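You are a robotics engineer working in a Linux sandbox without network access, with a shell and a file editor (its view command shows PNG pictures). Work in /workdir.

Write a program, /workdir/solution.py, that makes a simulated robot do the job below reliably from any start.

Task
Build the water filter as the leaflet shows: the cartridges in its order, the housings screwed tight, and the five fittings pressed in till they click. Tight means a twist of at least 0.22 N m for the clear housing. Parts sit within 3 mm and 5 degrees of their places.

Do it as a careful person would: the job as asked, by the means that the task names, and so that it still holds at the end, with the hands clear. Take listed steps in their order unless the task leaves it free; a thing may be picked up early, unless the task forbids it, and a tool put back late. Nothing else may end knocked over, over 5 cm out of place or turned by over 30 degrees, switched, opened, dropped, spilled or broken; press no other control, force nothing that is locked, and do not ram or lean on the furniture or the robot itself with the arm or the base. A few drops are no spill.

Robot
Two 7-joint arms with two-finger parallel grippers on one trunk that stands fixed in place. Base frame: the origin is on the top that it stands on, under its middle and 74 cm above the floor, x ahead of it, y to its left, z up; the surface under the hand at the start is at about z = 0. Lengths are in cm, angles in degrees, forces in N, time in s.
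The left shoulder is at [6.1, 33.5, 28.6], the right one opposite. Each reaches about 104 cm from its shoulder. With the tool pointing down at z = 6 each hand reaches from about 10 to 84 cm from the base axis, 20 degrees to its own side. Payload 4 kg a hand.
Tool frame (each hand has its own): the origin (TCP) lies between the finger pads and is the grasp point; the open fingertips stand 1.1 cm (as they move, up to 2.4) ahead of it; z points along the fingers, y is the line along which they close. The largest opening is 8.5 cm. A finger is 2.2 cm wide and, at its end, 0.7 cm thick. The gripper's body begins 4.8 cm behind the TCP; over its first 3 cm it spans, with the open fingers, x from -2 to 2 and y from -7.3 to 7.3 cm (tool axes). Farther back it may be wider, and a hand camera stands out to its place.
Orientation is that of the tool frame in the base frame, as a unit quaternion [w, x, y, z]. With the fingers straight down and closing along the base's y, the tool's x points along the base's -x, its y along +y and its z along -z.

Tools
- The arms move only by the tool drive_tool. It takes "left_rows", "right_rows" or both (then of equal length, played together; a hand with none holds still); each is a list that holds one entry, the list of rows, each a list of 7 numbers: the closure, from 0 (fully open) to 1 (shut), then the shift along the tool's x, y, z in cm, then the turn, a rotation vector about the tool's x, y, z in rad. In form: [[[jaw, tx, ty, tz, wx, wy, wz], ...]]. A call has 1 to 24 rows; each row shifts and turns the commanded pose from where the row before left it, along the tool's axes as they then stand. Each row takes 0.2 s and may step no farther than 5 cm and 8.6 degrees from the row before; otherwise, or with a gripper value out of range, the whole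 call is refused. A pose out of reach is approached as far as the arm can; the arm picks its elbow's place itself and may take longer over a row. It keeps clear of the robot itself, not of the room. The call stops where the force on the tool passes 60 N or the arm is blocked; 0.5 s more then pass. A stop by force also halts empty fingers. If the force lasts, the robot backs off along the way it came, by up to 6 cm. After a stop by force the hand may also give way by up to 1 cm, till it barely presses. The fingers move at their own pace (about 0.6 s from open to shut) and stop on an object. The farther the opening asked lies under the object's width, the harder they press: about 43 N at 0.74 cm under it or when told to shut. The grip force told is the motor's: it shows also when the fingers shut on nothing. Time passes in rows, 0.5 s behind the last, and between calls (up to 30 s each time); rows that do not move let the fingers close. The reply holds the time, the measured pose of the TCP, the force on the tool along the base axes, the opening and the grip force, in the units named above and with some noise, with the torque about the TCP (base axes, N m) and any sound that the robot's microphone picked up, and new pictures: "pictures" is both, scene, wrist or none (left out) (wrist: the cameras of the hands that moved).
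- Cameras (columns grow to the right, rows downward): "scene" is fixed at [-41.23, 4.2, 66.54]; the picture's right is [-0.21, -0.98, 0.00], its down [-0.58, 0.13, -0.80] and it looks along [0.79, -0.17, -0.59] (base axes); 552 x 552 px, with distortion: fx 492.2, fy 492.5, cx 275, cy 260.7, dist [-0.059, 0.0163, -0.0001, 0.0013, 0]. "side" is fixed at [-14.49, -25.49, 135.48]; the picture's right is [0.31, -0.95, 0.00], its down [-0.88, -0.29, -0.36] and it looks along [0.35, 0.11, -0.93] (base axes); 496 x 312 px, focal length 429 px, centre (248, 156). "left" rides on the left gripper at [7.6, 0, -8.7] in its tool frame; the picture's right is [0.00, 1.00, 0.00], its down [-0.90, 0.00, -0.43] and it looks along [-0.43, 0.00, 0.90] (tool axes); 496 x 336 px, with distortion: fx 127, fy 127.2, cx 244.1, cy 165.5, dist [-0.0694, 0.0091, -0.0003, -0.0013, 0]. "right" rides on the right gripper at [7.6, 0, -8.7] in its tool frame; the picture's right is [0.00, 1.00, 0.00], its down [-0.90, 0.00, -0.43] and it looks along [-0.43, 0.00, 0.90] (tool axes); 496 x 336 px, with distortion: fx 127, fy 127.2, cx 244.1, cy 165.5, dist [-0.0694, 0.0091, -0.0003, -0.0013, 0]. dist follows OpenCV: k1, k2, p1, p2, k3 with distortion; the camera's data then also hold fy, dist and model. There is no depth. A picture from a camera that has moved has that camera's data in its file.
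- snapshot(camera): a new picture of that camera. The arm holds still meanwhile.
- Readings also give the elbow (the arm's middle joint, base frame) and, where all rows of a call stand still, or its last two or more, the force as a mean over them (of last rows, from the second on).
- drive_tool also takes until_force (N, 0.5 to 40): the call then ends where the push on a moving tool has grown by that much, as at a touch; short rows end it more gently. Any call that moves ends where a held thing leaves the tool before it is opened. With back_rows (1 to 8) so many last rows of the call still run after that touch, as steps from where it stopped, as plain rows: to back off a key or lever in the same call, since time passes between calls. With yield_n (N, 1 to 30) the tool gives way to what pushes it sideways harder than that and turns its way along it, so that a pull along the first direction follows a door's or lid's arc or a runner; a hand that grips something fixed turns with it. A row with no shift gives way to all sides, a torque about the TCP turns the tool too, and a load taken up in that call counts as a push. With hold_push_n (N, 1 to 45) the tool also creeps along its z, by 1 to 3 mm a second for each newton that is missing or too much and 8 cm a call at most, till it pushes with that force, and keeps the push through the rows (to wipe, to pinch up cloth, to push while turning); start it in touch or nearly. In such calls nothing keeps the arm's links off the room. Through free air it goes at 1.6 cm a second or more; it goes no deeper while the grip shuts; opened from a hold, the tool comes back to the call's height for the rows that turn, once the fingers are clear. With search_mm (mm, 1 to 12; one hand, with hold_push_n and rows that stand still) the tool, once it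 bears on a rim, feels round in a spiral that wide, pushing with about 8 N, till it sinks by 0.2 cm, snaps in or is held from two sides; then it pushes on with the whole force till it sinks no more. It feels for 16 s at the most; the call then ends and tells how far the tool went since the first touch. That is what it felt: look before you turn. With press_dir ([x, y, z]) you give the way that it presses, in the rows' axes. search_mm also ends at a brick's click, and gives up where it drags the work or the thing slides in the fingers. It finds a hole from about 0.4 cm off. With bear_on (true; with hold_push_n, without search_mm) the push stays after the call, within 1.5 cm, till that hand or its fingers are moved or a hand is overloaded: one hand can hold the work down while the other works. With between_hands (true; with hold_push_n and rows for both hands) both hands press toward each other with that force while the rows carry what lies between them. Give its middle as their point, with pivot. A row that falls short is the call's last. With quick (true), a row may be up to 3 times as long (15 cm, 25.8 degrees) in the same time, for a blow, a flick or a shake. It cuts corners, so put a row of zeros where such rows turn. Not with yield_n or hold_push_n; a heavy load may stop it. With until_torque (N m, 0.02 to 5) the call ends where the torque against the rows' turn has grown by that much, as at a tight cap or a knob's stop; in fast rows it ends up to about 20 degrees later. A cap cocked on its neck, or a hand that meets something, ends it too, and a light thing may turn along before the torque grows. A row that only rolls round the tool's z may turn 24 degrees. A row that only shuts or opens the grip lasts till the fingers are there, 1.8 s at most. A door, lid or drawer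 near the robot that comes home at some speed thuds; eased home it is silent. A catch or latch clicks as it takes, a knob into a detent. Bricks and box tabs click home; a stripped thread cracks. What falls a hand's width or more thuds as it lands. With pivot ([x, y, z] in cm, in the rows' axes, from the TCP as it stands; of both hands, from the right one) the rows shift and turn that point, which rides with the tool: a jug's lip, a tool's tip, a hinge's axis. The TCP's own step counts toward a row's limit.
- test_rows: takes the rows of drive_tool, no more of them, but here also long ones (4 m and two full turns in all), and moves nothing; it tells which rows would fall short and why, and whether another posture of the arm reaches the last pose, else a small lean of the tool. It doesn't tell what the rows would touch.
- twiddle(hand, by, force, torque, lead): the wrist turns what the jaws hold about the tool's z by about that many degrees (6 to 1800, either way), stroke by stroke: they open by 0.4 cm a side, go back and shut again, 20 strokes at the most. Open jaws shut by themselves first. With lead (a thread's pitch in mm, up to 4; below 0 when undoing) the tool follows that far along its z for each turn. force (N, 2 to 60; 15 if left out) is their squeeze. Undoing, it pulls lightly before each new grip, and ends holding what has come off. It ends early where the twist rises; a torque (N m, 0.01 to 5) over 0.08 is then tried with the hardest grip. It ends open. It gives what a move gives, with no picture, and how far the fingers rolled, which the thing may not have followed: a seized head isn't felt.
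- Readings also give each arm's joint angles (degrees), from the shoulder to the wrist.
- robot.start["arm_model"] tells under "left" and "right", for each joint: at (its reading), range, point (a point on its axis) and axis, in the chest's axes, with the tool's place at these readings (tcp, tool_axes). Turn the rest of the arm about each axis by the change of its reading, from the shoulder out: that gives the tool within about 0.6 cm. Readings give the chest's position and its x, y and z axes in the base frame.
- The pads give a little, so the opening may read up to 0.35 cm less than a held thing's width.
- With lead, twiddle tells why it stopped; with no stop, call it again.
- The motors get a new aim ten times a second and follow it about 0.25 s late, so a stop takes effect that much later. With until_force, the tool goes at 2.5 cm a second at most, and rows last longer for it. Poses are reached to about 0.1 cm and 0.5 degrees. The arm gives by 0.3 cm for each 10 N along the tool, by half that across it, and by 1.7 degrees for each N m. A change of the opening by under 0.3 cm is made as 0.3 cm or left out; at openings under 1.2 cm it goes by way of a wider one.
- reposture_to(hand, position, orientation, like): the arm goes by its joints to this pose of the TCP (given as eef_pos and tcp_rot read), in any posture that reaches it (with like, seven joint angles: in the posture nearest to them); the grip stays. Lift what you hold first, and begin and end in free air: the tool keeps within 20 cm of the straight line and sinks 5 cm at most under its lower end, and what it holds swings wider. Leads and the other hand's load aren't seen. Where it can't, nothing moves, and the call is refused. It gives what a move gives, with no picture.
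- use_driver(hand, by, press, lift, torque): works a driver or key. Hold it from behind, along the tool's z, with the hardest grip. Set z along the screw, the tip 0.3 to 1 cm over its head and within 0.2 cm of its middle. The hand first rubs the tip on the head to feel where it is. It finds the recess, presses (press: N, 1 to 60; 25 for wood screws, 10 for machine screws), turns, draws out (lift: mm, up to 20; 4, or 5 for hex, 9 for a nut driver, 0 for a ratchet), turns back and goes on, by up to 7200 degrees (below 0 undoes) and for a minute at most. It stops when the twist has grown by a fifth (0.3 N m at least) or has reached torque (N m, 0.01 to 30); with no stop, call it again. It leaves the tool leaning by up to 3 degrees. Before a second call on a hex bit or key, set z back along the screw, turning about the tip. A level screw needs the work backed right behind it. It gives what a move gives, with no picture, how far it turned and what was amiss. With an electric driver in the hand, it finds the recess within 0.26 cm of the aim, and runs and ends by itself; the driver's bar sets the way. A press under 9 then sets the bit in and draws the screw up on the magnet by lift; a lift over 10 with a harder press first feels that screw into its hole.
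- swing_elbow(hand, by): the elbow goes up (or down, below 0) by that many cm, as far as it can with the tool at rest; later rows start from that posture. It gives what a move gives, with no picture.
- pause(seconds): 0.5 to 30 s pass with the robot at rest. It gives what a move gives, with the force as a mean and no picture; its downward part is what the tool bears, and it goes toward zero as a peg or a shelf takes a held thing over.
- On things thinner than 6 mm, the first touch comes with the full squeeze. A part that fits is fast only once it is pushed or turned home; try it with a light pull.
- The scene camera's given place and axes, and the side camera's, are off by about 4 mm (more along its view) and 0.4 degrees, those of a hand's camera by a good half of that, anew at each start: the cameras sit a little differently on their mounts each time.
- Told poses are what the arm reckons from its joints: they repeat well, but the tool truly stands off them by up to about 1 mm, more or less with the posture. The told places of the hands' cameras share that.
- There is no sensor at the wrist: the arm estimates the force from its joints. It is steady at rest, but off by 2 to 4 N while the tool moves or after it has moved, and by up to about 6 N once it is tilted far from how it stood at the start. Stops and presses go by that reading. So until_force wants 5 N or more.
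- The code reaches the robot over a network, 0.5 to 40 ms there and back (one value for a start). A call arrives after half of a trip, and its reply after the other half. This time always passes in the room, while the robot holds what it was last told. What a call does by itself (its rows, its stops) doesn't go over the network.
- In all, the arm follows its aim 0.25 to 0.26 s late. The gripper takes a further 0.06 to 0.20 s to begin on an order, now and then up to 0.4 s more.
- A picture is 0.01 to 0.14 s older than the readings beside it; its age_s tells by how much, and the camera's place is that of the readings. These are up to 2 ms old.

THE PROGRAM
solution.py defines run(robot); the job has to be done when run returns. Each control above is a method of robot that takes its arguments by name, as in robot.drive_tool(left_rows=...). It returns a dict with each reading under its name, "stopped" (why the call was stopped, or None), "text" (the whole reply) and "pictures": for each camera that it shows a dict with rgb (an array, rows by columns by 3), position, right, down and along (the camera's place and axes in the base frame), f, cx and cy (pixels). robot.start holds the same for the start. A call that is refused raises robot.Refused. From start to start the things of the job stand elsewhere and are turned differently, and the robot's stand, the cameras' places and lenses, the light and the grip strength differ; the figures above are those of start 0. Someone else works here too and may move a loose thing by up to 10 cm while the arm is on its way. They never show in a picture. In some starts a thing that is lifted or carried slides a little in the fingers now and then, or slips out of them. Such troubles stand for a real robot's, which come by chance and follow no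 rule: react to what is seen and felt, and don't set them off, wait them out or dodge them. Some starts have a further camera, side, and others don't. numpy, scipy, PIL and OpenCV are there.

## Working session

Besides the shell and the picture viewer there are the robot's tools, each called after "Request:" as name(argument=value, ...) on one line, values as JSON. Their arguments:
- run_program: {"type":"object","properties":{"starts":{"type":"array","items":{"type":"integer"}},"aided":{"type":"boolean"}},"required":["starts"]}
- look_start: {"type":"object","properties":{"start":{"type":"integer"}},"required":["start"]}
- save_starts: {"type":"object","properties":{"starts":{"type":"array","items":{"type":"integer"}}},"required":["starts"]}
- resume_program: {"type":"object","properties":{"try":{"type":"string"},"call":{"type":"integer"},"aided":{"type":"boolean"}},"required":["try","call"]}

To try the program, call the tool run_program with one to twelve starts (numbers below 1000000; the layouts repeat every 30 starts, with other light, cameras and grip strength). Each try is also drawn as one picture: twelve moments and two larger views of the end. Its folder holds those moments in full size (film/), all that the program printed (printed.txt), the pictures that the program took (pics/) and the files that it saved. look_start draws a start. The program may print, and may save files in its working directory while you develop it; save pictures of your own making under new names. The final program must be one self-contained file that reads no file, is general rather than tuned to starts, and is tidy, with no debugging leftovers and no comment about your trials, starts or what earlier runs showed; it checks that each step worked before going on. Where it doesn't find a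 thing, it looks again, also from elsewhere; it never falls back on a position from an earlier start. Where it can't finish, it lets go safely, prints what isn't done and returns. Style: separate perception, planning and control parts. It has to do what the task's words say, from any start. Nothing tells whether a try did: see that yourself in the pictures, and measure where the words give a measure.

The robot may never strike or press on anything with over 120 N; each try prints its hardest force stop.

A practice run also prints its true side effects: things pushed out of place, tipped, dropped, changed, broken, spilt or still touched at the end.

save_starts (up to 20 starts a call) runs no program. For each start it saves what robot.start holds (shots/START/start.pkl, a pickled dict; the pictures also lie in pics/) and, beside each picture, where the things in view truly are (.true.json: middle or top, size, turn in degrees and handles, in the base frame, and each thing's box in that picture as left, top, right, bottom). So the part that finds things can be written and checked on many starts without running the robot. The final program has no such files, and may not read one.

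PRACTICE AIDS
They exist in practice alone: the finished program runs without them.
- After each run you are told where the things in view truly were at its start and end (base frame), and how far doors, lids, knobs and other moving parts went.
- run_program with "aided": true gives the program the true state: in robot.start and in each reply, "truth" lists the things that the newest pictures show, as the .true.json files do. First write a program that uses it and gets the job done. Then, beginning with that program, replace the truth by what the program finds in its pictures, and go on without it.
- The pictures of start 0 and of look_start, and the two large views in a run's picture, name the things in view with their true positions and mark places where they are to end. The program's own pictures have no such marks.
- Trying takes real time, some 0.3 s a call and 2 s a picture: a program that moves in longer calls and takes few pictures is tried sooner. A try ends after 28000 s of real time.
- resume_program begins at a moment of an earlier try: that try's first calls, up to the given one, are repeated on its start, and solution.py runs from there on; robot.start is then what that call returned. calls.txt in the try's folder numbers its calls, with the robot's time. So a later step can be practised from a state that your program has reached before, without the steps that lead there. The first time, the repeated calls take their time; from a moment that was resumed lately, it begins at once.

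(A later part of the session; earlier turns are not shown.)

```bash
cd /workdir; grep -h -i -E "rolled|heard|since the first" runs/0[01]*/printed.txt | cut -c1-420 | sort | uniq | head -14; grep -h -i twiddle runs/0[01]*/calls.txt | head -3 | cut -c1-200; cat dev/t7.py | head -12; cat runs/019*/printed.txt | cut -c1-150 | tail -22
```

```text
fingers rolled: 663.0
push t 145.1 [41.02, -27.68, 6.82] F [-5.0, -1.6, 36.8] M [0.1, 0.33, -0.07] w 2.99 42.6 heard: snap
search t 101.8 [32.33, -13.74, 10.84] F [0.4, -6.4, 5.2] M [-0.41, -0.48, 0.02] w 1.39 42.4 the left tool went since the first touch: [-0.5, 0.15, -0.01]
search t 121.0 [26.34, -7.65, 10.85] F [0.5, 1.0, 1.1] M [-0.01, 0.02, -0.02] w 1.39 43.0 the left tool went since the first touch: [-0.33, 0.1, -2.02] | stopped in row 5 (left hand): it sank and bears again, or is held from two sides; the commanded pose is now the measured one
search t 192.4 [33.13, -13.63, 14.01] F [0.1, -0.5, 8.4] M [-0.19, 0.25, 0.02] w 0.0 34.2 the right tool went since the first touch: [0.38, 0.2, 0.02] | hardest press of base, trunk or arm so far: 63 N | stops so far: 3
search t 225.6 [26.37, -7.73, 14.24] F [2.3, -2.1, 8.7] M [0.24, 0.33, -0.21] w 3.13 42.3 the right tool went since the first touch: [-0.06, -0.05, -0.01] | hardest press of base, trunk or arm so far: 63 N | stops so far: 3
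search t 56.0 [39.06, -20.12, 10.81] F [-1.1, 0.3, 0.4] M [0.04, -0.11, 0.01] w 1.39 42.6 the left tool went since the first touch: [-0.03, 0.01, -1.86] | stopped in row 5 (left hand): it sank and bears again, or is held from two sides; the commanded pose is now the measured one
search t 73.5 [32.87, -13.96, 10.82] F [-2.0, 0.7, 0.5] M [0.02, -0.37, 0.1] w 1.39 42.1 the left tool went since the first touch: [-0.03, 0.0, -1.85] | stopped in row 5 (left hand): it sank and bears again, or is held from two sides; the commanded pose is now the measured one
search t 92.0 [26.67, -7.55, 10.84] F [-1.1, 0.4, 2.2] M [-0.03, -0.3, 0.11] w 1.39 42.3 the left tool went since the first touch: [-0.19, 0.18, -2.0] | stopped in row 5 (left hand): it sank and bears again, or is held from two sides; the commanded pose is now the measured one
twiddle t 266.5 [32.55, -13.84, 15.28] F [1.7, 1.0, 0.2] M [-0.22, 0.29, -0.01] w 4.9 0.0 fingers rolled: 663.0 | strokes: 7 | stopped: the twist at the wrist rose to the torque asked for
145 266.5 s twiddle
145 266.5 s twiddle
from pf import *
MO=pickle.load(open('mount0r.pkl','rb'))
def tap(zb,rp,z0,w,h,z1):
    bend=[(w/2-w/2*np.cos(a),0,z0+h*np.sin(a)) for a in np.linspace(0,np.pi,5)]
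    return Shape([drum(0,1.2,.48,'chrome'),drum(1.2,zb,1.1,'chrome')]+pipe([(0,0,zb)]+bend+[(w,0,z1)],rp,'steel'))
V=[mounted(f'tap{i}','right',MO) for i in range(3)]
a0=pose([68.54+2.2,-12.41-6.6,0],about(EZ,-np.pi/2))@rest_pose('tap',(94.5,90)); print(a0[:3,3],a0[:3,0])
a,s=fit(SHAPES['tap'],a0,V,[1,1,0,0,0,.1],reaches=(8,6,4,3,2)); print(s)
sh,a=pfit(tap,dict(zb=3.6,rp=.35,z0=11.5,w=4.4,h=1.5,z1=10.4),a,V,[1,1,.01,.01,.01,.1],['zb','rp','z0','w','h','z1'],reaches=(3,3,2,2,2,1.5,1.5))
ims=[crop(v,sh,a,420,1.1) for v in V]
ims.append(around(mounted('seal0_pre','left',np.eye(4)),[23.8,14.5,1.6],7,420))
ims.append(around(mounted('seal1_above','left',np.eye(4)),[23.8,14.5,1.6],7,420))
open Mz -0.009 +- 0.003 tool -134.06 manif -45.06 -55.0 4.9 [1.7, 1.0, 0.2] []
jaw 0 t 280.3 [32.52, -13.85, 15.3] F [1.5, 1.1, 0.7] M [-0.27, 0.31, -0.01] w 3.26 42.1 
shut Mz -0.003 +- 0.058 tool -134.02 manif -45.02 -55.0 3.26 [1.5, 1.1, 0.7] []
pushed Mz -0.000 +- 0.023 tool -134.05 manif -45.05 -55.0 3.26 [-4.2, -2.5, 27.5] []
tw0 Mz 0.193 +- 0.049 tool -134.87 manif -45.05 -56.0 3.26 [-4.0, -3.1, 27.2] []
tw1 Mz 0.050 +- 0.060 tool -136.56 manif -45.03 -57.0 3.26 [-3.0, -3.3, 27.3] []
tw2 Mz 0.163 +- 0.080 tool -137.66 manif -45.07 -58.0 3.26 [-2.9, -3.6, 27.3] []
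tw3 Mz 0.268 +- 0.069 tool -139.50 manif -45.10 -58.0 3.26 [-3.4, -3.9, 27.3] []
tw4 Mz 0.547 +- 0.116 tool -143.13 manif -45.11 -59.0 3.26 [-2.7, -3.9, 24.2] []
tw5 Mz 0.355 +- 0.115 tool -147.54 manif -45.04 -60.0 3.33 [-3.0, -4.8, 24.1] []
tw6 Mz 0.374 +- 0.243 tool -151.35 manif -45.01 -62.0 3.33 [-0.8, -5.0, 25.2] []
tw7 Mz 0.433 +- 0.257 tool -155.50 manif -45.08 -64.0 3.33 [-2.1, -5.9, 22.2] []
un0 Mz -0.267 +- 0.208 tool -154.88 manif -45.13 -64.0 3.33 [-4.2, -6.4, 26.7] []
un1 Mz -0.343 +- 0.236 tool -153.05 manif -45.00 -63.0 3.33 [-1.5, -3.2, 25.3] []
un2 Mz -0.304 +- 0.152 tool -151.63 manif -45.07 -63.0 3.33 [-2.9, -4.3, 16.5] []
un3 Mz -0.321 +- 0.263 tool -150.10 manif -45.01 -63.0 3.33 [-1.7, -5.1, 17.0] []
un4 Mz -0.060 +- 0.182 tool -145.80 manif -45.03 -59.0 3.33 [-2.0, -4.0, 20.0] []
un5 Mz -0.151 +- 0.037 tool -141.91 manif -45.07 -55.0 3.33 [-0.7, -0.1, 17.9] []
un6 Mz -0.258 +- 0.036 tool -137.86 manif -45.02 -51.0 3.33 [-1.0, -1.6, 21.8] []
```

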